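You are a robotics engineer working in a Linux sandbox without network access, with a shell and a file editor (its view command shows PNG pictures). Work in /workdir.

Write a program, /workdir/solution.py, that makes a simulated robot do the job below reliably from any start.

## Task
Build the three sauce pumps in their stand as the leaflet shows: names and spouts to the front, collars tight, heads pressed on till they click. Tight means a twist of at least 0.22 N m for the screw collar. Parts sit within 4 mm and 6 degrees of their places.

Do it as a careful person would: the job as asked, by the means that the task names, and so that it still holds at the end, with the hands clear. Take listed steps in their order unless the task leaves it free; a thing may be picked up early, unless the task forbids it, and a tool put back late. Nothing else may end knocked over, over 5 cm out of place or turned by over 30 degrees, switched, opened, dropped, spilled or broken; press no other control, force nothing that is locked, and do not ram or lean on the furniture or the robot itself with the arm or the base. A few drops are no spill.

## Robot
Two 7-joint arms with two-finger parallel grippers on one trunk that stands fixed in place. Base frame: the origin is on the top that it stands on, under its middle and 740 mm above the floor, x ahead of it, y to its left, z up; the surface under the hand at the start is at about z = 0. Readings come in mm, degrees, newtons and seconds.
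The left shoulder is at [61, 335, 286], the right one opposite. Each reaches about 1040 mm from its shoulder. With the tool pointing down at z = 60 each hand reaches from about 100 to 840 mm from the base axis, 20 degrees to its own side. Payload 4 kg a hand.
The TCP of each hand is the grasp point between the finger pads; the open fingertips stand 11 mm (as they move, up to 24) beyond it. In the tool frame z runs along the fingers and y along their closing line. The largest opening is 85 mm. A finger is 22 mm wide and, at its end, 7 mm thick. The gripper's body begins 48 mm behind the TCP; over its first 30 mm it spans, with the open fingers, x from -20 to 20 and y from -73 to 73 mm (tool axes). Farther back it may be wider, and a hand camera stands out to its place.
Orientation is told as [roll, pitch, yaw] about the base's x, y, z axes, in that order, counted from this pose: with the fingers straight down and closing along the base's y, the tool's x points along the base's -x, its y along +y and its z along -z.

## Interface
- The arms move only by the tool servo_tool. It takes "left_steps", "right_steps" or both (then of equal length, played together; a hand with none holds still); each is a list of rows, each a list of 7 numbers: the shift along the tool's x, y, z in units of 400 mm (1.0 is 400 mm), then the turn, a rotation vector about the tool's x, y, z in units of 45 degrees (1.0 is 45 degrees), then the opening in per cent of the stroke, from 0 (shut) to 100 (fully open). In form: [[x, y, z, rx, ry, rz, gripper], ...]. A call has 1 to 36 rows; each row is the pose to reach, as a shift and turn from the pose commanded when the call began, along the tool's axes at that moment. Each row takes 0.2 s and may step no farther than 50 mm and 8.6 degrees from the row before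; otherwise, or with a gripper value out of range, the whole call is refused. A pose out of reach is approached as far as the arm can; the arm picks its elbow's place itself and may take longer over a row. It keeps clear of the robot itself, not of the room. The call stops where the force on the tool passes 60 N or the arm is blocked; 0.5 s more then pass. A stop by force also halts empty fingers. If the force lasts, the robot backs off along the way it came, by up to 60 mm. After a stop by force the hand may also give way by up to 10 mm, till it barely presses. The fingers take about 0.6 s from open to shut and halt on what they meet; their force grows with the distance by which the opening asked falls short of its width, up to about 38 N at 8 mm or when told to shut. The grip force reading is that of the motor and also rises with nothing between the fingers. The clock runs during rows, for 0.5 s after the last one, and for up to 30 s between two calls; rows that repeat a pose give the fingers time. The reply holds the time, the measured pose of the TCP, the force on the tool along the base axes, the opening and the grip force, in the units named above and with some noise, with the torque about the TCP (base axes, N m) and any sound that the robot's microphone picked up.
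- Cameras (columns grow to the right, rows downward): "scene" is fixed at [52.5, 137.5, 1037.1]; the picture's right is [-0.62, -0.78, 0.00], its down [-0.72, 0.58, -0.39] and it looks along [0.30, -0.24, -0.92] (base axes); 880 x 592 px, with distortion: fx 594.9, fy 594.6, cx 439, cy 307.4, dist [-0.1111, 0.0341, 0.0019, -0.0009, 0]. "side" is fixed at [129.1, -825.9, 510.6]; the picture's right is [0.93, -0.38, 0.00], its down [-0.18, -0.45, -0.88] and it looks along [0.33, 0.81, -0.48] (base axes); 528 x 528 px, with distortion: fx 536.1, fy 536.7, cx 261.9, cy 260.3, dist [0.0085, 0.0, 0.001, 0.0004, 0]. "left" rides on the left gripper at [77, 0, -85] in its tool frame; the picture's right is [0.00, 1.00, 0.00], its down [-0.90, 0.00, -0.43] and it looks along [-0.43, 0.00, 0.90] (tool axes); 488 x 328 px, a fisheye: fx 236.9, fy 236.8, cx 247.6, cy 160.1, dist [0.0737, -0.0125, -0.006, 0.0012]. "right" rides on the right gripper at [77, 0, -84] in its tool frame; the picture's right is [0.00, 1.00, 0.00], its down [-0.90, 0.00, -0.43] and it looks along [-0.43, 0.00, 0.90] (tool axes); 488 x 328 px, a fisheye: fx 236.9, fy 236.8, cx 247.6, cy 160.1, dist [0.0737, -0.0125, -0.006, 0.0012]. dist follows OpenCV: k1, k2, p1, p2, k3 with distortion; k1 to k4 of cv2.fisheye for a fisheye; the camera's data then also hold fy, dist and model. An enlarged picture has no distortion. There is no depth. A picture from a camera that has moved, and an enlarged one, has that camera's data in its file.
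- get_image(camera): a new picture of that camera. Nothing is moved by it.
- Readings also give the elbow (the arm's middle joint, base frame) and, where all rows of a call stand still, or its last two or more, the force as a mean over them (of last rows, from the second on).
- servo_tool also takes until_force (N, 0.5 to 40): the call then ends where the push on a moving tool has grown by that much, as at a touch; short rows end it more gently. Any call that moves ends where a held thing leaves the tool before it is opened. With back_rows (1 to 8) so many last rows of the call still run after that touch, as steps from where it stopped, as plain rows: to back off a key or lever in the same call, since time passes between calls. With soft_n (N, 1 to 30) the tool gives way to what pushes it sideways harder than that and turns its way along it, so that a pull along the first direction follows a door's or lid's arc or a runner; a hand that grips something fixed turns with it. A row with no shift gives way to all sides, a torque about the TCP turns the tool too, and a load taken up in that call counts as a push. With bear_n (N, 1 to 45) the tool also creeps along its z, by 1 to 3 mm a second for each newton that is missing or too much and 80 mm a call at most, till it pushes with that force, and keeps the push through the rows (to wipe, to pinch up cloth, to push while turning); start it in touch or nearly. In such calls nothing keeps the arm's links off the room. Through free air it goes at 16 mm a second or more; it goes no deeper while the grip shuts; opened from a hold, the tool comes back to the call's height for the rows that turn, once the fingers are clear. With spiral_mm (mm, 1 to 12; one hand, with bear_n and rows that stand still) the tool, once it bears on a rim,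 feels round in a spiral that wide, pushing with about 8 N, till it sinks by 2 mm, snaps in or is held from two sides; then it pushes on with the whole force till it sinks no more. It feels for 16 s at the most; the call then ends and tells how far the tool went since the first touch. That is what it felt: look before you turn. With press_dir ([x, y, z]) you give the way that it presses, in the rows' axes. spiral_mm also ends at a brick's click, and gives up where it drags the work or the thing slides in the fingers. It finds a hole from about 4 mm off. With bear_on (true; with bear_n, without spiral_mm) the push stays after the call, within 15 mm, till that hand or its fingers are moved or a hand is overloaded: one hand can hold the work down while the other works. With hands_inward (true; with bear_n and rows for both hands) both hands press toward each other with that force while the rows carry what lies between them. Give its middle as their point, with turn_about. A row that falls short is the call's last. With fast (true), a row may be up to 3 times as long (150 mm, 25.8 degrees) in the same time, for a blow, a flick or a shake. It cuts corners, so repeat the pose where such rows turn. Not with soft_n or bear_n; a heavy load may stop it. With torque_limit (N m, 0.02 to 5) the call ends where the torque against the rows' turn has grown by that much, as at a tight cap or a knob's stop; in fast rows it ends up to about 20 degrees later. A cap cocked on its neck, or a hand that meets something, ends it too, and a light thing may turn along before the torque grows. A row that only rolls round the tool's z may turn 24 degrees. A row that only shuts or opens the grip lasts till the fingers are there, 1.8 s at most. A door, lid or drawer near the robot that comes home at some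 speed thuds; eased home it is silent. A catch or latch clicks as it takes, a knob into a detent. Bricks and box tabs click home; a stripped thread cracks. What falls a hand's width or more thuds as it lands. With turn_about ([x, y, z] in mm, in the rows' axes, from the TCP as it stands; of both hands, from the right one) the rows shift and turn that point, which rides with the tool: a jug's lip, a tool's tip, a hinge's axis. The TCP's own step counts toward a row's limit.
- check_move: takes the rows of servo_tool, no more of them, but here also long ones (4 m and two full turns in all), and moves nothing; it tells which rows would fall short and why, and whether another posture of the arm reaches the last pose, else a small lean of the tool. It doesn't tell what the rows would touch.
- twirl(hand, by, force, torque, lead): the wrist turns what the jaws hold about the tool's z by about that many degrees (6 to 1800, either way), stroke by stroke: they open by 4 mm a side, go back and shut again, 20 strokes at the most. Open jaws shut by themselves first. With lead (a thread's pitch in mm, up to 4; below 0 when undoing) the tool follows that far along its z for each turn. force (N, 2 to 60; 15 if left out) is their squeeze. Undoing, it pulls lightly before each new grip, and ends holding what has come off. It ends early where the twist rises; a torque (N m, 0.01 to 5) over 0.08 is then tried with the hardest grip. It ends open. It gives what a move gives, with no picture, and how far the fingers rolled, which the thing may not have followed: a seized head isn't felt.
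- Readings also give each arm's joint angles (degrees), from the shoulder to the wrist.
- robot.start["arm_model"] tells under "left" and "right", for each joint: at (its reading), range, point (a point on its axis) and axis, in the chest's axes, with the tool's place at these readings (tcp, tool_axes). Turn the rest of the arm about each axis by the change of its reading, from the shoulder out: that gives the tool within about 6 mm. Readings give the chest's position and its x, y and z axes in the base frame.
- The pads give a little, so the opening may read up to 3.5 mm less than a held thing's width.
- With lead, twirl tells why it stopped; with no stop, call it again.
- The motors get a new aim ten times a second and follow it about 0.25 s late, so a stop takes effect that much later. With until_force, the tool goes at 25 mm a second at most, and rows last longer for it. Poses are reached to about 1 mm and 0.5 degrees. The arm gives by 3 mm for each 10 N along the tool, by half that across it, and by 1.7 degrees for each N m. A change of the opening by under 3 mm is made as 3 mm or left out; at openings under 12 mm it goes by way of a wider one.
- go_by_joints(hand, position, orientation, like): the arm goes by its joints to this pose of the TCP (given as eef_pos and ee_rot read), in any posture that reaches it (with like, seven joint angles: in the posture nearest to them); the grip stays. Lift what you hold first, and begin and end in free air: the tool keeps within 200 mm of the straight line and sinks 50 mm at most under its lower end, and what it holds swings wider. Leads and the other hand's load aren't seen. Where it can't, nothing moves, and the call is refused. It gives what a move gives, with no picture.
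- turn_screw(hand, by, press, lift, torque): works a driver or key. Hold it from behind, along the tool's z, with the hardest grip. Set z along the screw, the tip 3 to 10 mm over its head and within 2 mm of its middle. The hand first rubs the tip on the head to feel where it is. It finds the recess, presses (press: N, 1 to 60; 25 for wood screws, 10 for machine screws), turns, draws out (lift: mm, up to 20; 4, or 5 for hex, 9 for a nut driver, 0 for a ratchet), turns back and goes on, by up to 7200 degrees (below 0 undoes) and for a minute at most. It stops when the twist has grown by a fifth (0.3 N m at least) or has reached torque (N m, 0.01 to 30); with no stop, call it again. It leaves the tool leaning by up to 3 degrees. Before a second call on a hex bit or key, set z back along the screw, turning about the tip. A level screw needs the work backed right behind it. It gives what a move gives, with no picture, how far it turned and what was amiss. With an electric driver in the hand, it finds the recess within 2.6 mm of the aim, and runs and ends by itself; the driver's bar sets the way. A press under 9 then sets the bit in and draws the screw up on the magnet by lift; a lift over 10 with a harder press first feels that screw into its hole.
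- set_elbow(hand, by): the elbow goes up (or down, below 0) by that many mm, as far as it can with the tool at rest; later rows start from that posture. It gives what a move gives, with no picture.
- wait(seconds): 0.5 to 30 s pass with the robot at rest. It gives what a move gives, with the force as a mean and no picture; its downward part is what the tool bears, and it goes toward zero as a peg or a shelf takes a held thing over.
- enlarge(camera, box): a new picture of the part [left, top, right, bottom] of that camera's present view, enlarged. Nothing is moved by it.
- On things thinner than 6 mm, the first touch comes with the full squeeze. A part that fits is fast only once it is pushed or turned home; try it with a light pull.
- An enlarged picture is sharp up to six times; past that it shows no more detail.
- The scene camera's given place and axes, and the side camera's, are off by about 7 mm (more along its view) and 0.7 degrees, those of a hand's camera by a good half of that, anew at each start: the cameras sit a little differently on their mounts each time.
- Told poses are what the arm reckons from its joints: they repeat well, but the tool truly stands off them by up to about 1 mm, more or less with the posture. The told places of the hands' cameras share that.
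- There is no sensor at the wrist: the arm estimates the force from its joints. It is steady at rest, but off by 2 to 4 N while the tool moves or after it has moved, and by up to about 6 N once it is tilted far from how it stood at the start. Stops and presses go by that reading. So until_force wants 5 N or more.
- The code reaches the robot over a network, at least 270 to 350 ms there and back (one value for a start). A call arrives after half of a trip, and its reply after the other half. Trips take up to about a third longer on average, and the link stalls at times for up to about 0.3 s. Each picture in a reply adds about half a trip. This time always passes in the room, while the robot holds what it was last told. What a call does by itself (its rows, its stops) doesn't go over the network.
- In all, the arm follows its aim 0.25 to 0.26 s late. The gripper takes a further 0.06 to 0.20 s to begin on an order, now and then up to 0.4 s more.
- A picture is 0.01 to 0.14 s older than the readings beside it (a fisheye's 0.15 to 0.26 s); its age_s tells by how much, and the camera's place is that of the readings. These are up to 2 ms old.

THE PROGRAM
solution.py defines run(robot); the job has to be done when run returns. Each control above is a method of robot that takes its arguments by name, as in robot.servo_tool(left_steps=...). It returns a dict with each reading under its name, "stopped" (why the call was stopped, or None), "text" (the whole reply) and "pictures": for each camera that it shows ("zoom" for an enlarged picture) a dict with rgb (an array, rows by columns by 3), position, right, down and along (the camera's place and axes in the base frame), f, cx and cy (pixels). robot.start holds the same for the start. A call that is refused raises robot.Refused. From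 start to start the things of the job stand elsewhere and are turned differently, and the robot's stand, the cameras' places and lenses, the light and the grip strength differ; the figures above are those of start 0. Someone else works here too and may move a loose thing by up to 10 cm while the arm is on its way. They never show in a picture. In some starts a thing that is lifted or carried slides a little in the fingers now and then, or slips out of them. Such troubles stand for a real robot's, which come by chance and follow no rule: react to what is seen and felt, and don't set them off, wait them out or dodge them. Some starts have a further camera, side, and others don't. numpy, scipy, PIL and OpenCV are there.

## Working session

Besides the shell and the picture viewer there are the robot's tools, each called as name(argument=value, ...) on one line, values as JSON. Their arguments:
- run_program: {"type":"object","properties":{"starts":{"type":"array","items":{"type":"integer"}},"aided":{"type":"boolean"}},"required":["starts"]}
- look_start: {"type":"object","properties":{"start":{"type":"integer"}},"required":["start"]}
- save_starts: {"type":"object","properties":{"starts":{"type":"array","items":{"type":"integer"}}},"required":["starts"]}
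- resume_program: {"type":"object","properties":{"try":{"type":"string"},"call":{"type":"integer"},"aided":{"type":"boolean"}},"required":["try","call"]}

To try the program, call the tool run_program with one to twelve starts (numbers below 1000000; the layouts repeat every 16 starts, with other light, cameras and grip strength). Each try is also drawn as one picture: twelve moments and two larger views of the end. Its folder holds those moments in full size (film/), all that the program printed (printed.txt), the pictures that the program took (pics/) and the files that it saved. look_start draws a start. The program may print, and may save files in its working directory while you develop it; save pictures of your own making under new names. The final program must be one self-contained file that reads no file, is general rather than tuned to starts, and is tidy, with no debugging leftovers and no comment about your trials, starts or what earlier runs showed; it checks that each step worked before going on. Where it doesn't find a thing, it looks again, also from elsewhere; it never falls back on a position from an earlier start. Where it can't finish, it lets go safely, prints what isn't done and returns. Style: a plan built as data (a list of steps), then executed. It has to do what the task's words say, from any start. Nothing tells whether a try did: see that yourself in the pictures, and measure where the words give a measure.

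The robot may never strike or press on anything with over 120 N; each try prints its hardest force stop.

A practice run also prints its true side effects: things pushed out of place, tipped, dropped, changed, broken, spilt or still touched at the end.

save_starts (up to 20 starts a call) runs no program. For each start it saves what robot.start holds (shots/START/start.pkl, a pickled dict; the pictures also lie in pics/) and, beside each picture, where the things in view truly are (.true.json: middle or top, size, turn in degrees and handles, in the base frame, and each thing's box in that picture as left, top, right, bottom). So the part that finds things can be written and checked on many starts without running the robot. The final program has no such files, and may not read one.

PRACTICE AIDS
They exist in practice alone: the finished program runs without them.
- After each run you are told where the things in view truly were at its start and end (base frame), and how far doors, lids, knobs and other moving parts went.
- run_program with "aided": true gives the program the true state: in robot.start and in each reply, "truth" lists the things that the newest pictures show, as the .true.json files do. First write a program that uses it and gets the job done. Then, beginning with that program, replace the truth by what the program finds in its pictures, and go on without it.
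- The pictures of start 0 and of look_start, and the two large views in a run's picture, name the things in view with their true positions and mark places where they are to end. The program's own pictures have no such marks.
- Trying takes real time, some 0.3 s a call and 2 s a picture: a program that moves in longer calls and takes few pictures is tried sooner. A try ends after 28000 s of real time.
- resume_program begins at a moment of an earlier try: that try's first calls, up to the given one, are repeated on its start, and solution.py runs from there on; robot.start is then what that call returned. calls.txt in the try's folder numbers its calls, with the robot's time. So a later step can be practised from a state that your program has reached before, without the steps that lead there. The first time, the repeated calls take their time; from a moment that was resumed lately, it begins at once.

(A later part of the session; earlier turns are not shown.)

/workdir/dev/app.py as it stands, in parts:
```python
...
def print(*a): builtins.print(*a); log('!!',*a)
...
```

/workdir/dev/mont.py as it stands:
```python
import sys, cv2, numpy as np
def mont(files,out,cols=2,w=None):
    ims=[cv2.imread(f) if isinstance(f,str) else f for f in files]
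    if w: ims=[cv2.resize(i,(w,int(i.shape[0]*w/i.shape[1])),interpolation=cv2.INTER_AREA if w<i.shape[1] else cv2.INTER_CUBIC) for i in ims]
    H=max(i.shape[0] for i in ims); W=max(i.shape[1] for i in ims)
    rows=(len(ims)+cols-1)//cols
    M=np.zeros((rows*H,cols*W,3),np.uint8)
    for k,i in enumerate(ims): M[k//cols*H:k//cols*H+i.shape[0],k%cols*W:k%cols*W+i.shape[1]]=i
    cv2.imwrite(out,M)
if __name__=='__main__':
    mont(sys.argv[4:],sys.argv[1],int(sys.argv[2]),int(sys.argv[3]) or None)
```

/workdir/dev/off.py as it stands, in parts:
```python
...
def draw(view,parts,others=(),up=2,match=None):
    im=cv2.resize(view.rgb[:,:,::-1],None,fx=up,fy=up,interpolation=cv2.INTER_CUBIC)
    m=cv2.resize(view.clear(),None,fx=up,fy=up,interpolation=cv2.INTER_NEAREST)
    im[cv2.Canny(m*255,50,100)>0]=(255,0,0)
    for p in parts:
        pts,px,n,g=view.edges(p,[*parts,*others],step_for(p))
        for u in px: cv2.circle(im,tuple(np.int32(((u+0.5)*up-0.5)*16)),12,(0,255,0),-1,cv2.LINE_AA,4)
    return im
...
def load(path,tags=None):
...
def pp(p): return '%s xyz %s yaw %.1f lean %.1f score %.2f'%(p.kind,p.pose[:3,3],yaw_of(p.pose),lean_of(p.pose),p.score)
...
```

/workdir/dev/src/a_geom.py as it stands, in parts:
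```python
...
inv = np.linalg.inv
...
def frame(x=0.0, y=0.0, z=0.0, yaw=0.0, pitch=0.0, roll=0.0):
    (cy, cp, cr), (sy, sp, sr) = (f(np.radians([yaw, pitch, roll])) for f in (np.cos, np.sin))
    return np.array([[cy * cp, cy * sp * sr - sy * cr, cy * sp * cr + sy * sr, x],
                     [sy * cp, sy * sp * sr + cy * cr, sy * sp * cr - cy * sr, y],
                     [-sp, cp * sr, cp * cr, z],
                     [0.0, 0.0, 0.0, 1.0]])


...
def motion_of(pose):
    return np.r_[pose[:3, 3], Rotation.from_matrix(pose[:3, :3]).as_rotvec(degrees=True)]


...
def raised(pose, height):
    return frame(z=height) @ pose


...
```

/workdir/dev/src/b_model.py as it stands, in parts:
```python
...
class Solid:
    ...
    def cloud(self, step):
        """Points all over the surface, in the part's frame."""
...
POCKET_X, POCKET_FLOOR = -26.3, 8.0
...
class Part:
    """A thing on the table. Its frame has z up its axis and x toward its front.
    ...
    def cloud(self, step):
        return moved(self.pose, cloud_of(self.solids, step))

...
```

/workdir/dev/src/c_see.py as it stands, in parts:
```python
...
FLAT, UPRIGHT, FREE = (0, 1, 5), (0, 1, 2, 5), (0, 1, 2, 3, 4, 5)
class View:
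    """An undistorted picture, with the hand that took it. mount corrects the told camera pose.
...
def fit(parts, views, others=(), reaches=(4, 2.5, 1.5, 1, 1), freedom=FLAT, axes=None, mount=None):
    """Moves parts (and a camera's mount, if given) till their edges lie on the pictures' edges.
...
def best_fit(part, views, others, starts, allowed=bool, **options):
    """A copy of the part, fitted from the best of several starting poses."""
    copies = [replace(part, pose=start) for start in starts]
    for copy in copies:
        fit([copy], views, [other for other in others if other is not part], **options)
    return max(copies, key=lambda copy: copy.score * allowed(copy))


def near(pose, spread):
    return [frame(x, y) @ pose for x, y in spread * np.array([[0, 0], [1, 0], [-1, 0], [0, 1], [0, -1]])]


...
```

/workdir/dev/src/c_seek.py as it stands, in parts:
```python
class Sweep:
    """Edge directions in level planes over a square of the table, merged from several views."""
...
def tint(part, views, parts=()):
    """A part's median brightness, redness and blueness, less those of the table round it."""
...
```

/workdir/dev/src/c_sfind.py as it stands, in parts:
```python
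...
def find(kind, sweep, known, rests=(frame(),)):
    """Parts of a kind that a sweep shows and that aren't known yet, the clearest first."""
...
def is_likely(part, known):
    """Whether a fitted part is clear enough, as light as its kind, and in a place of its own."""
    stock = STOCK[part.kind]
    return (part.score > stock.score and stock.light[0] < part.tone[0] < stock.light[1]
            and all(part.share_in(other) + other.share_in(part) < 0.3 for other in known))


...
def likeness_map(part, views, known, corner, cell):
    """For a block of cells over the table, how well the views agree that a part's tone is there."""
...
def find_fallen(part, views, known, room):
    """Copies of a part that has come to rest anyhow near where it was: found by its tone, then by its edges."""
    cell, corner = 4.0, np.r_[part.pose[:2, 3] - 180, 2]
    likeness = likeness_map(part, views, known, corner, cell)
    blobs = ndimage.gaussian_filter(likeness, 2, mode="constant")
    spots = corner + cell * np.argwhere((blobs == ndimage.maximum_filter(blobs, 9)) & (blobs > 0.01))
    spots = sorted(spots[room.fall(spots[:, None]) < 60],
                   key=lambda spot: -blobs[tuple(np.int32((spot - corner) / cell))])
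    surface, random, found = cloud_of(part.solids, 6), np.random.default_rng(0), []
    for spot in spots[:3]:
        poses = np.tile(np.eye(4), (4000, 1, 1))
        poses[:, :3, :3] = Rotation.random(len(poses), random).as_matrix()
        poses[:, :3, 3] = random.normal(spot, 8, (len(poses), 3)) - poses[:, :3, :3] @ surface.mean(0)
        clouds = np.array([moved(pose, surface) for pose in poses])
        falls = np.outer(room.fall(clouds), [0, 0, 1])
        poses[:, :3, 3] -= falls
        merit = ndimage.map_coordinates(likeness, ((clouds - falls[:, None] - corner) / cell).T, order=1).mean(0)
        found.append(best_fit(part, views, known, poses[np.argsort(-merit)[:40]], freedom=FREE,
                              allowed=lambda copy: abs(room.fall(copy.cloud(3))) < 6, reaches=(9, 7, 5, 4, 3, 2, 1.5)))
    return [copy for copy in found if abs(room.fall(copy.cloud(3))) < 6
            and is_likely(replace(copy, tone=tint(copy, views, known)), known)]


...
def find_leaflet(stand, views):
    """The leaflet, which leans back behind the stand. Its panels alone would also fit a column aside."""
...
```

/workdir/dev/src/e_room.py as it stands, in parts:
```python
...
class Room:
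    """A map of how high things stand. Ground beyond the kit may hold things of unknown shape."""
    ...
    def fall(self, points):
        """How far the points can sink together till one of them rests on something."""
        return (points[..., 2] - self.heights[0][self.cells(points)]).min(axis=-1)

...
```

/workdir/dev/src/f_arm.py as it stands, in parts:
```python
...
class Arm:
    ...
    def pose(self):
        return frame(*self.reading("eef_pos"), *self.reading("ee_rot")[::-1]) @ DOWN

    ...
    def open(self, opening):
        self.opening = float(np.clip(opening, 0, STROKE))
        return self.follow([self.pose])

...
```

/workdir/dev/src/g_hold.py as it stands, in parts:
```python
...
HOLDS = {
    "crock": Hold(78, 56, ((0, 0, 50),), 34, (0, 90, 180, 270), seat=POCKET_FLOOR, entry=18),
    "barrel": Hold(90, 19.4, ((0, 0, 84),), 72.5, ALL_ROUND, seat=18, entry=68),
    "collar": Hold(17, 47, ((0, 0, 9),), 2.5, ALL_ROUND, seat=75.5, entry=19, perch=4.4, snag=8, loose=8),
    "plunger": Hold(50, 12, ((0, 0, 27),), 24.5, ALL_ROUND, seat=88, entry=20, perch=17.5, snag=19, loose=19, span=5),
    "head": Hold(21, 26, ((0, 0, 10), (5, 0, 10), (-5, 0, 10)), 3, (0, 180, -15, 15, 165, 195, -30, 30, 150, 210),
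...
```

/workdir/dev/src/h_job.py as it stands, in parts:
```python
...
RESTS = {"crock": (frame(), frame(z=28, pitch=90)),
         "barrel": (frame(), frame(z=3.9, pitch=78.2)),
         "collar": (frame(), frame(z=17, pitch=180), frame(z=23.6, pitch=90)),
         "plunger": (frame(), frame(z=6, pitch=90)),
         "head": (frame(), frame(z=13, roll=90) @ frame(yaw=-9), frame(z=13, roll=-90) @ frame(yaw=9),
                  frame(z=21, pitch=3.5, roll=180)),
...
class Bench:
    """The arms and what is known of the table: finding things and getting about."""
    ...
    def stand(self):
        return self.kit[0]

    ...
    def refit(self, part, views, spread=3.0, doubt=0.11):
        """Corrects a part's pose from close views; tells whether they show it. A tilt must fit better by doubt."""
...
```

```bash
cd /workdir; cat dev/src/f_arm.py dev/src/g_hold.py; cat dev/off.py dev/log.py
```

```text
# ---------------------------------------------------------------------------------- arms

STROKE, SLIDE, CRUISE = 85.0, 16.0, 130.0
TRAVEL_STEP, CARRYING_STEP = 48.0, 26.0


class Setback(Exception):
    """An attempt has failed; the step may be tried again."""


class Blocked(Setback):
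    """An arm did not get to a pose."""


class Arm:
    """One arm with its gripper and its camera. grasp is the tool's pose in its load's frame."""

    def __init__(self, robot, side):
        self.robot, self.side, self.readings = robot, side, robot.start
        self.opening = STROKE
        self.lens = robot.start["pictures"][side]
        camera = np.eye(4)
        camera[:3] = np.array([self.lens[key] for key in ("right", "down", "along", "position")]).T
        self.camera, self.mount = inv(self.pose) @ camera, np.eye(4)
        self.load, self.grasp = None, None

    def reading(self, name):
        return np.array(self.readings[f"{self.side}_{name}"], float)

    @property
    def pose(self):
        return frame(*self.reading("eef_pos"), *self.reading("ee_rot")[::-1]) @ DOWN

    @property
    def width(self):
        return float(self.reading("width"))

    @property
    def heard_click(self):
        return any(sound in self.readings["text"] for sound in ("snap", "click"))

    @property
    def body(self):
        """Points on the hand and on what it holds, in the tool frame."""
        points = [cloud_of(gripper(round(self.width)), 12)]
        if self.load is None:
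            return np.vstack([*points, cloud_of(gripper(round(self.opening)), 12)])
        return np.vstack([*points, moved(inv(self.grasp), cloud_of(self.load.solids, 12))])

    def distance(self, goal):
        """How far the tool is from a pose, with a degree counted as a millimetre."""
        return norm(motion_of(inv(goal) @ self.pose))

    def call(self, control, **arguments):
        """Uses a control of the robot; returns why it stopped early, if it did."""
        try:
            self.readings = getattr(self.robot, control)(**arguments)
        except self.robot.Refused as refusal:
            raise Setback(f"{control} was refused: {refusal}") from None
        if self.load is not None:
            self.load.pose = self.pose @ inv(self.grasp)
            if self.width < 1.2 or "left the tool" in (self.readings["stopped"] or ""):
                self.load.score, self.load = 0, None
                raise Setback("it slipped from the fingers")
        return self.readings["stopped"]

    def follow(self, poses, **options):
        base, stopped = self.pose, None
        while poses and not stopped:
            motions = list(itertools.takewhile(lambda motion: norm(motion[3:]) < 160,
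                                               (motion_of(inv(base) @ pose) for pose in poses[:36])))
            rows = [[*(motion[:3] / 400).tolist(), *(motion[3:] / 45).tolist(),
                     float(100 * self.opening / STROKE)] for motion in motions]
            stopped = self.call("servo_tool", **{f"{self.side}_steps": rows}, **options)
            base, poses = poses[len(rows) - 1], poses[len(rows):]
            if poses and self.distance(base) > 25:
                return stopped or "out of reach"
        return stopped

    def line(self, goal, step=30.0, **options):
        return self.follow(between(self.pose, goal, step), **options)

    def shift(self, offset):
        return self.line(frame(*offset) @ self.pose)

    def open(self, opening):
        self.opening = float(np.clip(opening, 0, STROKE))
        return self.follow([self.pose])

    def travel(self, goal, room):
        far, laden = norm((goal - self.pose)[:2, 3]) > 100, self.load is not None
        poses = route(self.side, self.pose, goal, room, self.body, SLIDE * (far and laden),
                      CRUISE * (far and not laden), CARRYING_STEP if laden else TRAVEL_STEP)
        if poses is None:
            raise Blocked(f"the {self.side} arm finds no clear way")
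        stopped = self.follow(poses)
        if not stopped and 3 < self.distance(goal) < 25:
            stopped = self.line(goal)
        if stopped or self.distance(goal) > 8:
            self.straighten()
            raise Blocked(f"the {self.side} arm stopped on its way: {stopped or 'out of reach'}")
        if abs(self.reading("joint angles")[2]) > 35 and abs(posture(self.side, goal)[0, 6]) < 140:
            self.call("set_elbow", hand=self.side, by=300)

    def straighten(self):
        """Rises clear of the table and, if the arm is twisted, takes its usual posture."""
        self.shift([0, 0, max(340 - self.pose[2, 3], 0)])
        usual = JOINT_SIGNS[self.side] * posture(self.side, self.pose)[0]
        if np.abs(self.reading("joint angles") - usual)[:4].max() > 55:
            bearing, radius = polar(self.side, self.pose)[:2]
            self.shift(frame(yaw=bearing)[:3, 0] * (370 - radius))
            goal = around(self.side, bearing, 370, 340)
            self.call("go_by_joints", hand=self.side, position=goal[:3, 3].tolist(),
                      orientation=[0.0, 0.0, float(yaw_of(goal @ DOWN))],
                      like=(JOINT_SIGNS[self.side] * posture(self.side, goal)[0]).tolist())

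    def align(self, goal, height):
        """Comes down toward this height over a goal in short moves, each mending the last one's error."""
        for extra in (9, 6, 4, 2, 0):
            if self.line(raised(goal, height + extra), 5, until_force=8):
                return
            if extra < 9 and norm((self.pose - goal)[:2, 3]) < 0.45:
                return

    def lower(self, goal, beyond=0.0):
        """Comes down on a goal till it touches something; returns the height that is left."""
        self.line(raised(goal, -beyond), 3, until_force=7)
        return (self.pose - goal)[2, 3]

    def feel_round(self):
        """Bears down lightly and feels round for the hole under the load."""
        self.follow([self.pose] * 2, bear_n=10, spiral_mm=4, press_dir=(-self.pose[2, :3]).tolist())

    def press(self, goal, force):
        """Pushes straight down to a goal and a little more, with at most this force, then eases off.

        Returns the height that is left, and whether a click was heard.
        """
        start, rest = self.pose, self.reading("contact_force")
        ordered, clicked, firm = np.zeros(3), False, 0
        while firm < 3 and -ordered[2] < 60:
            push, error = self.reading("contact_force") - rest, (goal - self.pose)[:3, 3]
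            if push[2] > force or error[2] > 3:
                break
            offset = np.r_[np.clip(0.6 * error[:2] + 0.25 * push[:2], -2, 2), -2.5]
            ordered += offset
            stopped = self.shift(offset)
            clicked |= self.heard_click
            firm += (self.pose - goal)[2, 3] < 1.5
            if stopped:
                return (self.pose - goal)[2, 3], clicked
        left = (self.pose - goal)[2, 3]
        self.line(frame(*((self.pose - start)[:3, 3] - ordered)) @ self.pose, 8)
        return left, clicked or self.heard_click

    def picture(self, box):
        picture = self.robot.enlarge(camera=self.side, box=[int(v) for v in box])["pictures"]["zoom"]
        return View(picture, self.mount, self.pose, self.width)

    def look(self, points, margin=12):
        """An enlarged picture round some points of the room."""
        local = moved(inv(self.pose @ self.camera @ self.mount), points)
        angle = np.arctan2(norm(local[:, :2], axis=1), local[:, 2])[:, None]
        bent = angle * np.polyval([*self.lens["dist"][::-1], 1], np.minimum(angle, 1.3) ** 2)
        size = np.array(self.lens["rgb"].shape[1::-1])
        pixels = np.clip(unit(local[:, :2]) * bent * self.lens["f"] + [self.lens["cx"], self.lens["cy"]], 0, size)
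        side = np.clip(np.ptp(pixels, axis=0).max() + 2 * margin, 80, size.min())
        corner = np.clip((pixels.min(0) + pixels.max(0) - side) / 2, 0, size - side)
        return self.picture([*corner, *(corner + side)])


# -------------------------------------------------------------------------------- grasps

def both_ways(*angles):
    return tuple(dict.fromkeys(sign * angle for angle in angles for sign in (1, -1)))


ALL_ROUND = tuple(range(0, 360, 15))
LEANS = both_ways(0, 12, 24, 36, 45, 57, 78, 90, 123, 135)


@dataclass(frozen=True)
class Hold:
    """How a kind of part is gripped and set in.

    It is gripped at one of its points, at one of its turns, leans and rolls. Within span of their
    middle, the fingertips stay at least lowest over its foot. Its foot ends at the height seat in
    the stand. Counted from there, it meets its hole's rim at entry, may halt at perch till it is
    made fast, is felt into its hole if it stops above snag, and may be let go below loose. It comes
    down run_up in front of its place. A shift in the fingers counts as seen if it exceeds blur.
    """
    height: float
    width: float
    points: tuple
    lowest: float
    turns: tuple
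    seat: float
    entry: float
    perch: float = 0.0
    snag: float = 3.5
    loose: float = 3.5
    run_up: float = 0.0
    blur: float = 2.5
    span: float = 11.0
    leans: tuple = LEANS
    rolls: tuple = (0,)


HOLDS = {
    "crock": Hold(78, 56, ((0, 0, 50),), 34, (0, 90, 180, 270), seat=POCKET_FLOOR, entry=18),
    "barrel": Hold(90, 19.4, ((0, 0, 84),), 72.5, ALL_ROUND, seat=18, entry=68),
    "collar": Hold(17, 47, ((0, 0, 9),), 2.5, ALL_ROUND, seat=75.5, entry=19, perch=4.4, snag=8, loose=8),
    "plunger": Hold(50, 12, ((0, 0, 27),), 24.5, ALL_ROUND, seat=88, entry=20, perch=17.5, snag=19, loose=19, span=5),
    "head": Hold(21, 26, ((0, 0, 10), (5, 0, 10), (-5, 0, 10)), 3, (0, 180, -15, 15, 165, 195, -30, 30, 150, 210),
                 seat=130, entry=8, perch=7.3, snag=10.8, loose=10.8),
    "pan": Hold(18, 3, tuple(itertools.product((18.4, -18.4), (44, -44, 38, -38, 50, -50), (13,))), 8.7, (90, 270),
                seat=RECESS_FLOOR, entry=10, snag=1.5, loose=9, run_up=25, blur=12),
}


def makeshift(kind, width, points, leans, **others):
    """A hold that only serves to lay a fallen part down more handily."""
    return kind, replace(HOLDS[kind], width=width, points=points, lowest=-99, leans=both_ways(*leans), **others)


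MAKESHIFTS = (makeshift("barrel", 22, ((0, 0, 47),), (78, 90, 112, 135)),
              makeshift("barrel", 8, ((0, 0, 12),), (45, 57, 68, 78, 90, 112)),
              makeshift("plunger", 12, ((0, 0, 10), (0, 0, 22)), (57, 78, 90, 102, 123)),
              makeshift("head", 7.5, ((26, 0, 13.8), (40, 0, 13.6)), (0,), turns=(0, 180), rolls=(0, 90, -90, 180)))


def grasps_of(part, hold):
    """Tool poses in the part's frame, each as deep as the part and the table allow, with a cost."""
    for point, turn, lean, roll in itertools.product(hold.points, hold.turns, hold.leans, hold.rolls):
        centred = frame(*point, turn, lean, roll) @ DOWN
        tool = part.pose @ centred
        floors = [(tool, 2.2, 11), (centred, hold.lowest, hold.span)][:1 + (abs(lean) <= 90)]
        depth = min((pose[2, 3] - floor - span * abs(pose[2, 0])) / max(-pose[2, 2], 0.1)
                    for pose, floor, span in floors)
        if depth > -6 and tool[2, 2] < -0.5 and abs(tool[2, 1]) < 0.5:
            yield (centred @ frame(z=min(depth, 16) - fingertip(hold.width)),
                   (180 - lean_of(tool)) / 2 + 60 * abs(tool[2, 1]) + 2 * min(norm(point[:2]), 5))


def strain(side, tool, body, room, rise=0.0):
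    """How awkward a tool pose is, for the arm and among the things; infinite if it can't be taken."""
    spare = ease(side, [tool, raised(tool, rise)]).min()
    if spare < 2:
        return np.inf
    points = moved(tool, body)
    gap, roll = room.gap(points), abs(posture(side, tool)[0, 6])
    return 60 / spare + 40 / gap + room.risk(points) / 4 + max(roll - 125, 0) / 3 if gap else np.inf


def transfers(side, part, hold, goals, room):
    """The ways to carry a part to one of some goals, as (cost, opening, grasp, goal)."""
    known = {}
    wide, narrow = ((hold.width + extra, np.vstack([cloud_of(gripper(round(hold.width + e)), 10) for e in (0, extra)]))
                    for extra in (18, 9))
    for grasp, cost in grasps_of(part, hold):
        taking, opening = min((strain(side, part.pose @ grasp, hand, room, 70) + 3 * rank, opening)
                              for rank, (opening, hand) in enumerate((wide, narrow)))
        for goal in goals if taking < np.inf else ():
            tool = goal @ grasp
            key = (np.round(tool, 1) + 0).tobytes()
            if key not in known and tool[2, 2] < -0.5:
                known[key] = (strain(side, tool, narrow[1], room, hold.entry + 40)
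                              + abs(posture(side, tool)[0, 6]) / 60)
            if known.get(key, np.inf) < np.inf:
                yield cost + taking + known[key], opening, grasp, goal


def pushes(side, part, before, after, length=60):
    """The ways to slide a part with the shut fingertips, as (cost, start, end), in the room with and without it."""
    points, hand = part.cloud(5), cloud_of(gripper(0), 10)
    base = points[points[:, 2] < points[:, 2].min() + 15]
    for heading in ALL_ROUND:
        track = frame(*base.mean(0)[:2], yaw=heading)
        behind = moved(inv(track), base)[:, 0].min() - 15
        space = [min(np.percentile(after.space(points + way * track[:3, 0]), 8), 40) for way in (length / 2, length)]
        for offset, turn, lean in itertools.product(both_ways(0, 7), (0, 90, 180, 270), both_ways(0, 12, 25)):
            tools = [track @ frame(behind + way, offset, 3 + abs(lean) / 5, turn, lean) @ DOWN @ frame(z=-fingertip(0))
                     for way in np.linspace(0, length + 8, 4)]
            if all(space) and strain(side, tools[0], hand, before, 70) < np.inf:
                cost = max(strain(side, tool, hand, after, 70) for tool in tools)
                yield cost + 2 * abs(offset) - sum(space), tools[0], tools[-1]


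def alike(kind, pose):
    """The poses in which a part looks the same as in this one."""
    period = 360 if kind == "crock" else SYMMETRY[kind] or 15
    return [pose @ frame(yaw=yaw) for yaw in range(0, 360, period)]
import sys,pickle,time,glob,os
sys.path.insert(0,'/workdir/dev')
from mont import mont
for _f in sorted(glob.glob('/workdir/dev/src/*.py')):
    exec(compile(open(_f).read(),_f,'exec'))
np.set_printoptions(precision=2,suppress=True,linewidth=170)
def draw(view,parts,others=(),up=2,match=None):
    im=cv2.resize(view.rgb[:,:,::-1],None,fx=up,fy=up,interpolation=cv2.INTER_CUBIC)
    m=cv2.resize(view.clear(),None,fx=up,fy=up,interpolation=cv2.INTER_NEAREST)
    im[cv2.Canny(m*255,50,100)>0]=(255,0,0)
    for p in parts:
        pts,px,n,g=view.edges(p,[*parts,*others],step_for(p))
        for u in px: cv2.circle(im,tuple(np.int32(((u+0.5)*up-0.5)*16)),12,(0,255,0),-1,cv2.LINE_AA,4)
    return im
KN={'pump stand':'stand','pump barrel':'barrel','pump plunger':'plunger','screw collar':'collar','pump head':'head','drip pan':'pan'}
def from_truth(t):
    k=KN.get(t['name'],'crock' if 'crock' in t['name'] else None)
    if k is None: return None
    T=frame(t['centre'][0],t['centre'][1],t['foot_top_z'][0],t['yaw']-90)
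    if k=='head': T=T@frame(-24)
    p=Part(k,T); p.name=t['name']; p.tilt=t['tilt']; return p
def truth_parts(tr): return [p for p in map(from_truth,tr) if p]
def load(path,tags=None):
    d=pickle.load(open(path,'rb'))
    mounts={'left':np.eye(4),'right':np.eye(4)}
    vs=[]
    for v in d['views']:
        if v['side'] not in mounts or 'dist' in v['pic'] and v['pic']['dist'] is not None: continue
        if tags and v['tag'] not in tags: continue
        w=View(v['pic'],mounts[v['side']],v['tool'],v['width']); w.rgb=v['pic']['rgb']; w.side=v['side']; w.tag=v['tag']; w.truth=v.get('truth'); vs.append(w)
    return vs,mounts,truth_parts(d['truth'])
def pp(p): return '%s xyz %s yaw %.1f lean %.1f score %.2f'%(p.kind,p.pose[:3,3],yaw_of(p.pose),lean_of(p.pose),p.score)
def pinhole(p,f=200,size=(900,640)):
    K=np.array([[p['f'],0,p['cx']],[0,p['fy'],p['cy']],[0,0,1]]); K2=np.array([[f,0,size[0]/2],[0,f,size[1]/2],[0,0,1.]])
    if p['model']=='fisheye': m=cv2.fisheye.initUndistortRectifyMap(K,np.array(p['dist']),np.eye(3),K2,size,cv2.CV_32FC1)
    else: m=cv2.initUndistortRectifyMap(K,np.array(p['dist']),np.eye(3),K2,size,cv2.CV_32FC1)
    q={k:v for k,v in p.items() if k not in('dist','model')}
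    q.update(rgb=cv2.remap(p['rgb'],m[0],m[1],cv2.INTER_CUBIC),f=f,cx=size[0]/2,cy=size[1]/2); return q
def load2(run):
    d=pickle.load(open(glob.glob(f'/workdir/runs/{run}/data.pkl')[0],'rb'))
    return d['views']
def mk(v):
    p=dict(v['pic']); p['rgb']=cv2.imdecode(p['rgb'],1)
    w=View(p,v['mount'].copy(),v['tool'],v['width']); w.rgb=p['rgb']; w.truth=v['truth']; w.tag=v['tag']; w.n=v['n']
    w.kit=[Part(k,T.copy(),0.5,n) for k,n,T in v['kit']]; return w
def raw(w,size=380):
    im=cv2.resize(w.rgb[:,:,::-1],(size,size),interpolation=cv2.INTER_AREA if w.rgb.shape[0]>size else cv2.INTER_CUBIC)
    cv2.putText(im,'%d %s'%(w.n,w.tag.split('/')[-1]),(3,14),0,0.45,(0,255,255),1); return im


# ---- DEV LOGGING
import pickle, time, builtins, traceback
LOG=open('log.txt','w'); T0=time.time()
def log(*a): builtins.print(*a,file=LOG,flush=True)
def print(*a): builtins.print(*a); log('!!',*a)
np.set_printoptions(precision=1,suppress=True,linewidth=200)
TRUTH=[[]]; OUT=[]; STACK=[]; NC=[0]
KN={'pump stand':'stand','pump barrel':'barrel','pump plunger':'plunger','screw collar':'collar','pump head':'head','drip pan':'pan'}
def tr(part):
    c=[t for t in TRUTH[0] or [] if KN.get(t['name'],'crock')==part.kind]
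    if not c: return ''
    mid=moved(part.pose,np.array({'head':[24,0,10.5]}.get(part.kind,[0,0,part.cloud(100)[:,2].max()*0+max(s.z1 for s in part.solids)/2])))
    t=min(c,key=lambda t:norm(np.array(t['centre'])-mid))
    return ' | true-est %s dyaw %.0f tilt %s z %s'%(np.array(t['centre'])-mid,wrap(t['yaw']-90-yaw_of(part.pose)),t['tilt'],t['foot_top_z'])
def pp(p): return '%s %s yaw %.1f lean %.1f sc %.2f'%(p.name,p.pose[:3,3],yaw_of(p.pose),lean_of(p.pose),p.score)+tr(p)
_call=Arm.call
def call(s,control,**k):
    NC[0]+=1
    r=_call(s,control,**k); rows=k.get(s.side+'_steps')
    log('   #%d'%NC[0],s.side[0],'/'.join(STACK[-2:]),control[:5],len(rows) if rows else '',{a:b for a,b in k.items() if 'steps' not in a and a!='hand'} or '','t %.0f'%s.readings['t'],s.reading('eef_pos'),s.reading('ee_rot'),'F',s.reading('contact_force'),'w',s.width,'q',s.reading('joint angles').round().astype(int),(r or '')[:150])
    ex=[l for l in s.readings['text'].split('\n') if not l.startswith(('left_','right_','t:','chest','truth','stopped in')) and 'joints allow' not in l and not l.endswith('as the arm can: row 1')]
    if ex: log('        ',str(ex)[:400])
    return r
Arm.call=call
def picture(s,box):
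    NC[0]+=1
    r=s.robot.enlarge(camera=s.side,box=[int(v) for v in box]); p=r['pictures']['zoom']; TRUTH[0]=r.get('truth')
    q=dict(p); q['rgb']=cv2.imencode('.jpg',p['rgb'],[1,97,cv2.IMWRITE_JPEG_SAMPLING_FACTOR,cv2.IMWRITE_JPEG_SAMPLING_FACTOR_444])[1]
    OUT.append(dict(n=NC[0],tag='/'.join(STACK),side=s.side,pic=q,tool=s.pose,width=s.width,truth=r.get('truth'),mount=s.mount.copy(),kit=[(p.kind,p.name,p.pose.copy()) for p in JOB[0].kit]))
    log('   #%d'%NC[0],'picture',len(OUT)-1,'f %.0f'%p['f'])
    return View(p,s.mount,s.pose,s.width)
Arm.picture=picture
JOB=[None]
_si=Setback.__init__
def si(s,*a): _si(s,*a); log('  setback',*a)
Setback.__init__=si
def wrapm(cls,name,after=None):
    f=getattr(cls,name)
    def g(s,*a,**k):
        STACK.append(name)
        if cls is not Arm: JOB[0]=s
        try: r=f(s,*a,**k)
        finally: STACK.pop()
        if after: after(s,r,*a)
        return r
    setattr(cls,name,g)
def a_survey(s,r):
    TRUTH[0]=s.arms[0].robot.start.get('truth')
    for a in s.arms: log('mount',a.side,motion_of(a.mount).round(2).tolist())
    for p in s.kit: log('kit',pp(p))
wrapm(Bench,'survey',a_survey)
wrapm(Bench,'refit',lambda s,r,p,v,*a:log('  refit',STACK[-1],len(v),r,pp(p)))
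wrapm(Bench,'seek',lambda s,r,p,*a:log('  seek',pp(p)))
wrapm(Bench,'find_name',lambda s,r,p:log('  named',r,pp(p)))
_let=lettering
def lettering(*a):
    r=_let(*a); log('  strokes %.3f'%r); return r
wrapm(Job,'handy_way',lambda s,r,p,g:log('  way',r.arm.side,'cost %.0f lean %.0f turn %.0f'%(r.cost,180-lean_of(r.grasp),yaw_of(r.grasp@DOWN))))
wrapm(Job,'check',lambda s,r,st:log('  misfit',np.array(s.misfit(st))))
for n in ('orbit','scan','peek','overview','park','inspect','take_stock'): wrapm(Bench,n)
for n in ('pick','set_in','put_down','screw','push','true_up','nudge','clear_round'): wrapm(Job,n)
wrapm(Job,'mend_grasp',lambda s,r,a,*k:log('  inhand',r,pp(a.load)))
for n in ('align','straighten'): wrapm(Arm,n)
for n in ('lower','press'): wrapm(Arm,n,lambda s,r,*a:log('  ->',r))
_perf=Job.persist
def perf(s,title,*a):
    log('==== STEP',title,'real %.0f'%(time.time()-T0)); return _perf(s,title,*a)
Job.persist=perf
_run=_first=run
def run(robot):
    try: _run(robot)
    except Exception: print(traceback.format_exc())
    import resource; log('end real %.0f cpu %.0f mem %d'%(time.time()-T0,time.process_time(),resource.getrusage(0).ru_maxrss//1024))
    pickle.dump(dict(views=OUT,truth=robot.start.get('truth')),open('data.pkl','wb'))
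```

```bash
cd /workdir; P=runs/031_start127/pics; python dev/mont.py dev/o.png 4 380 $P/{556,558,560,563,571,572,574,575,577,578,583,585}_zoom.png
```

```text
(no output)
```

View /workdir/dev/o.png

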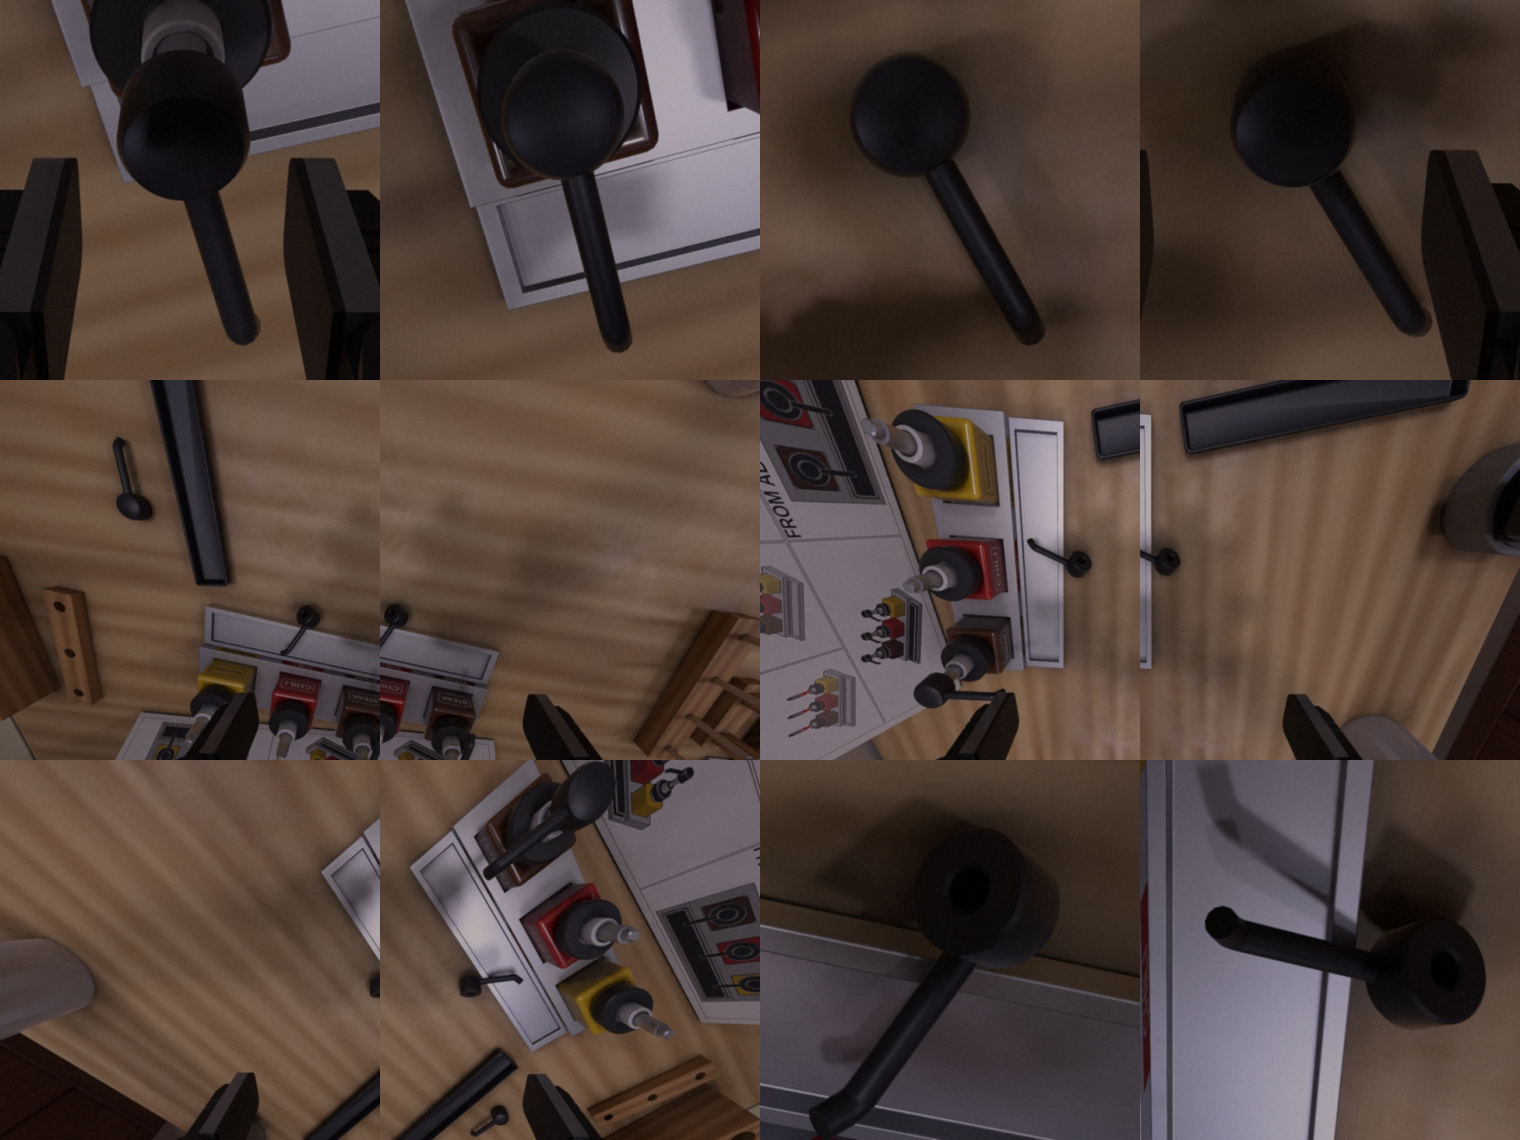

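```bash
cd /workdir/dev; cat > t60.py <<'E'
from off import *
import json
CAM=np.eye(4); CAM[:3]=np.array([[0,1,0],[-0.9035,0,-0.4286],[-0.4286,0,0.9035],[77,0,-84.5]]).T
mount=np.eye(4)
def V(n,width):
    p=json.load(open(f'../runs/031_start127/pics/{n}_zoom.json')); p['rgb']=cv2.imread(f'../runs/031_start127/pics/{n}_zoom.png')[:,:,::-1].copy()
    T=np.eye(4); T[:3]=np.array([p[k] for k in ("right","down","along","position")]).T
    v=View(p,mount,T@inv(CAM),width); v.rgb=p['rgb']; return v
S=frame(435,35,0,173); stand=Part('stand',S); kit=[stand]
ov=[V(n,85) for n in (571,572,574,575,577,578)]
fit(kit,ov,[],(12,8,6,4,3,2,1.5,1,1)); print(pp(stand)); S=stand.pose
for y in (-88,0,88):
    for k in ('crock','collar'): kit.append(Part(k,S@frame(POCKET_X,y,HOLDS[k].seat)))
kit.append(Part('pan',frame(202,-90,0,100)))
ins=[V(n,85) for n in (583,585)]
fit(kit[:-1],ov+ins,[],(8,6,4,3,2,1.5,1,1),mount=mount); print('mount',motion_of(mount),[round(p.score,2) for p in kit]); print(pp(stand))
if __name__=='__main__':
    head=Part('head',frame(380,0,150),name='head'); head.tone=np.array([-0.5,-0.25,0.3])
    room=Room(kit+[Part('leaflet',frame(560,20,0,180))],np.empty((0,3)))
    t=time.time(); f=find_fallen(head,ov,kit,room); print(time.time()-t)
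    for p in f: print(pp(p), p.pose[:3,:3].round(2).tolist())
    b=Bench.__new__(Bench); b.kit=kit+[head]
    head.pose=f[0].pose
    im=[draw(v,[head],kit,1) for v in ins]
    print(b.refit(head,ins,5),pp(head))
    q=best_fit(head,ins,kit,near(f[0].pose,3),freedom=FREE,reaches=(6,4,2.5,1.5,1,1)); print(pp(q))
    mont(im+[draw(v,[q],kit,1) for v in ins],'o.png',2,640)
E
OMP_NUM_THREADS=1 python t60.py; cd ..; P=runs/031_start127/pics; python dev/mont.py dev/o2.png 5 300 $P/{583,585,622,624,677,679,725,727,771,773,816,818,853,855}_zoom.png 2>&1 | tail -1
```

```text
stand xyz [435.7   38.22   0.  ] yaw 172.6 lean 0.0 score 0.38
mount [-2.02 -0.42 -4.12  0.35  0.01 -0.06] [np.float64(0.65), np.float64(0.56), np.float64(0.4), np.float64(0.64), np.float64(0.51), np.float64(0.56), np.float64(0.52), 0.0]
stand xyz [436.42  35.4    0.  ] yaw 173.0 lean 0.0 score 0.65
20.52471089363098
head xyz [530.86 101.2   39.5 ] yaw -61.1 lean 56.2 score 0.44 [[0.32, 0.55, 0.77], [-0.57, 0.76, -0.31], [-0.76, -0.35, 0.56]]
False head xyz [530.86 101.2   39.5 ] yaw -61.1 lean 56.2 score 0.00
head xyz [530.86 101.2   39.5 ] yaw -61.1 lean 56.2 score 0.00
AttributeError: 'NoneType' object has no attribute 'shape'
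```

```bash
cd /workdir/dev; cat > t61.py <<'E'
from t60 import *
kit.append(Part('head',stand.pose@frame(POCKET_X,-88,130),name='head'))
for y in (-88,0,88):
    for k in ('barrel','plunger'): kit.append(Part(k,stand.pose@frame(POCKET_X,y,HOLDS[k].seat)))
lf=find_leaflet(stand,ov); kit.insert(1,lf); print(pp(lf))
room=Room(kit,np.empty((0,3)))
head=Part('head',frame(380,0,150),name='head'); head.tone=np.array([-0.5,-0.25,0.3])
if __name__=='__main__':
  sw=Sweep(ov,head.pose[:2,3],170,1.5)
  L=find('head',sw,kit,RESTS['head']); print('lying',[pp(p) for p in L])
  f=find_fallen(head,ov,kit,room)
  for p in f: print('fallen',pp(p), p.pose[:3,:3].round(2).tolist())
  b=Bench.__new__(Bench); b.kit=kit+[head]
  im=[]
  for c in (L+f)[:3]:
    head.pose=c.pose
    im+=[draw(v,[head],kit,1) for v in ins]
    print(b.refit(head,ins,5),pp(head))
    q=best_fit(head,ins,kit,near(c.pose,3),freedom=FREE,reaches=(9,7,5,4,2.5,1.5,1,1)); print('  free',pp(q))
    im+=[draw(v,[q],kit,1) for v in ins]
  mont(im,'o.png',4,380)
E
OMP_NUM_THREADS=1 python t61.py; ls ../runs/031_start127/pics | grep png | awk -F_ '$1>609 && $1<637' | tr '\n' ' '
```

```text
stand xyz [435.7   38.22   0.  ] yaw 172.6 lean 0.0 score 0.38
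mount [-2.02 -0.42 -4.12  0.35  0.01 -0.06] [np.float64(0.65), np.float64(0.56), np.float64(0.4), np.float64(0.64), np.float64(0.51), np.float64(0.56), np.float64(0.52), 0.0]
stand xyz [436.42  35.4    0.  ] yaw 173.0 lean 0.0 score 0.65
leaflet xyz [545.28  -2.77   0.  ] yaw 179.7 lean 0.0 score 0.51
lying ['head xyz [ 253.11 -156.17    0.  ] yaw -177.4 lean 0.0 score 0.62', 'head xyz [353.73  41.81   0.  ] yaw -26.9 lean 0.0 score 0.37']
fallen head xyz [311.22 -74.9   35.07] yaw -173.6 lean 96.7 score 0.35 [[-0.95, -0.3, -0.08], [-0.11, 0.09, 0.99], [-0.29, 0.95, -0.12]]
False head xyz [ 253.11 -156.17    0.  ] yaw -177.4 lean 0.0 score 0.00
  free head xyz [ 253.11 -156.17    0.  ] yaw -177.4 lean 0.0 score 0.00
False head xyz [353.73  41.81   0.  ] yaw -26.9 lean 0.0 score 0.00
  free head xyz [356.29  40.3    1.89] yaw -25.9 lean 8.6 score 0.38
False head xyz [311.22 -74.9   35.07] yaw -173.6 lean 96.7 score 0.00
  free head xyz [311.22 -74.9   35.07] yaw -173.6 lean 96.7 score 0.00
611_zoom.png 612_zoom.png 614_zoom.png 615_zoom.png 619_zoom.png 620_zoom.png 622_zoom.png 623_zoom.png 625_zoom.png 626_zoom.png 630_zoom.png 632_zoom.png 634_zoom.png 635_zoom.png 
```

View /workdir/dev/o.png

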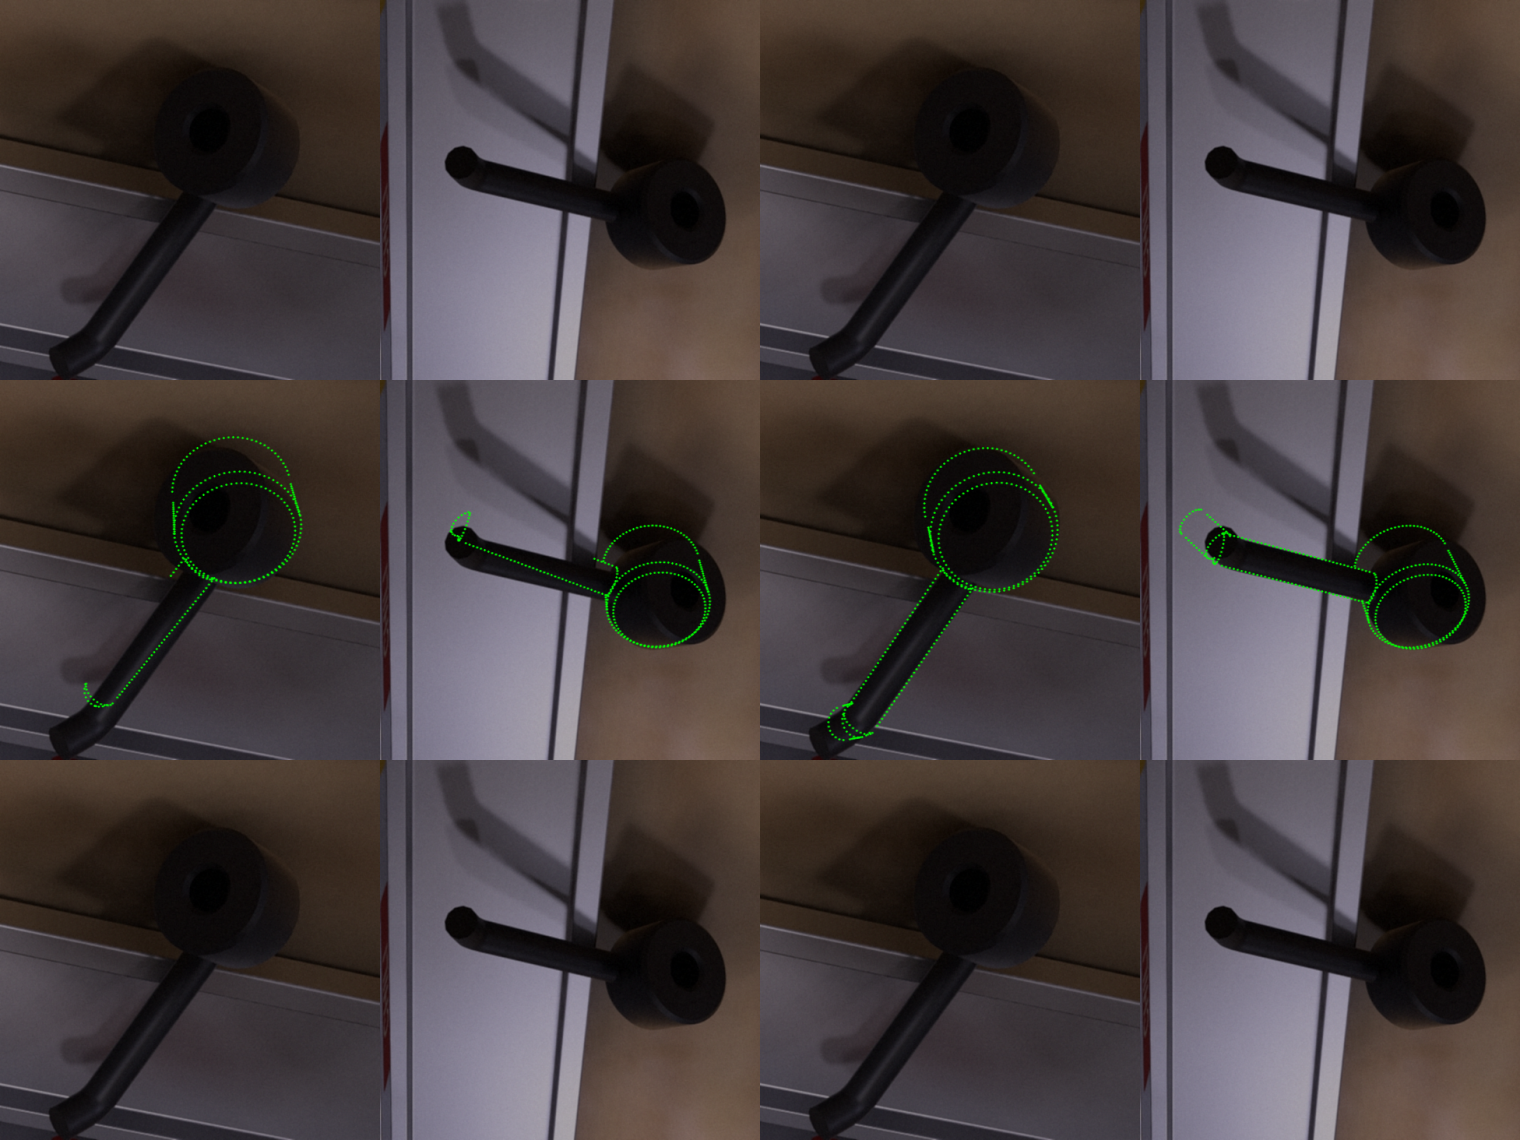

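```bash
cd /workdir/dev; cat > t62.py <<'E'
from t61 import *
kit.append(Part('head',frame(253.1,-156.2,0,-177.4),name='head'))
pan=[p for p in kit if p.kind=='pan'][0]; kit.remove(pan)
pan=find('pan',Sweep(ov,(300,-50),300,3),kit)[0]; kit.append(pan); print(pp(pan))
other=kit[-2]
print('tone',tint(other,ov,kit))
def Vs(*n): return [V(i,85) for i in n]
pk=[V(560,44),V(563,44)]
room=Room(kit,np.empty((0,3)))
if __name__=='__main__':
  for tone in (tint(other,ov,kit),np.array([-0.5,-0.25,0.3]),np.array([-0.35,-0.3,0.3])):
    head.tone=tone
    cell, corner = 4.0, np.r_[head.pose[:2, 3] - 180, 2]
    likeness = likeness_map(head, ov, kit, corner, cell)
    blobs = ndimage.gaussian_filter(likeness, 2, mode="constant")
    idx=np.argwhere((blobs == ndimage.maximum_filter(blobs, 9)) & (blobs > 0.01))
    for i in sorted(idx,key=lambda i:-blobs[tuple(i)])[:8]: print(corner+cell*i,round(blobs[tuple(i)],3),room.fall((corner+cell*i)[None]))
    f=find_fallen(head,ov,kit,room)
    for p in f: print('fallen',pp(p), p.pose[:3,:3].round(2).tolist())
  starts=[frame(353,42,20,-27)@frame(pitch=p)@frame(roll=r)@frame(z=-10) for r in range(0,360,30) for p in (-30,-15,0,15)]
  starts=[raised(s,-room.fall(replace(head,pose=s).cloud(3))) for s in starts]
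  t=time.time(); q=best_fit(head,ins,kit,starts,freedom=FREE,reaches=(9,7,5,4,3,2,1.5)); print('free',pp(q),time.time()-t,room.fall(q.cloud(3)), q.pose.round(2).tolist())
  r=replace(q); fit([r],ov,kit,freedom=FREE,reaches=(2,1.5)); print(pp(r),tint(r,ov,kit),is_likely(replace(r,tone=tint(r,ov,kit)),kit))
  mont([draw(v,[q],kit,1) for v in ins],'o.png',2,500)
E
OMP_NUM_THREADS=1 python t62.py
```

```text
stand xyz [435.7   38.22   0.  ] yaw 172.6 lean 0.0 score 0.38
mount [-2.02 -0.42 -4.12  0.35  0.01 -0.06] [np.float64(0.65), np.float64(0.56), np.float64(0.4), np.float64(0.64), np.float64(0.51), np.float64(0.56), np.float64(0.52), 0.0]
stand xyz [436.42  35.4    0.  ] yaw 173.0 lean 0.0 score 0.65
leaflet xyz [545.28  -2.77   0.  ] yaw 179.7 lean 0.0 score 0.51
pan xyz [203.19 -89.53   0.  ] yaw 95.6 lean 0.0 score 0.60
tone [-0.56 -0.11  0.19]
[436. 120.  62.] 0.201 -83.74894714355469
[348.  48.  14.] 0.197 14.0
[376. 132.  14.] 0.148 14.0
[236. -64.  18.] 0.125 18.0
[296. -60.  22.] 0.121 22.0
[548.  88.  42.] 0.118 31.142200469970703
[ 240. -140.   26.] 0.117 26.0
[444.  20. 106.] 0.111 15.0
fallen head xyz [358.13  43.49   9.49] yaw 99.5 lean 50.4 score 0.34 [[-0.14, -0.79, -0.59], [0.84, 0.22, -0.5], [0.52, -0.57, 0.64]]
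[296. -68.  30.] 0.245 12.0
[236. -72.  30.] 0.242 12.0
[548.  84.  38.] 0.203 27.142200469970703
[356.  40.  18.] 0.196 18.0
[456. 108. 106.] 0.171 15.0
[448.  44. 106.] 0.152 15.0
[ 252. -144.   30.] 0.133 13.0
[ 548. -148.   34.] 0.122 20.713300704956055
fallen head xyz [311.22 -74.9   35.09] yaw -173.6 lean 96.7 score 0.35 [[-0.95, -0.29, -0.08], [-0.11, 0.09, 0.99], [-0.28, 0.95, -0.12]]
[300. -72.  26.] 0.236 8.0
[544.  80.  38.] 0.19 38.0
[460. 112. 106.] 0.134 15.0
[428. 128.  30.] 0.132 -116.68809509277344
[ 544. -152.   34.] 0.129 28.0
[472.  80.  42.] 0.124 16.0
[372.  32.  22.] 0.122 9.0
[396. 136.  62.] 0.121 49.0
free head xyz [347.54  34.44  21.19] yaw -30.1 lean 128.2 score 0.56 5.1067445278167725 0.41643270277898203 [[0.83, -0.14, 0.54, 347.54], [-0.48, -0.66, 0.57, 34.44], [0.28, -0.74, -0.62, 21.19], [0.0, 0.0, 0.0, 1.0]]
head xyz [348.05  34.46  20.64] yaw -30.5 lean 128.7 score 0.58 [-0.57 -0.21  0.35] True
```

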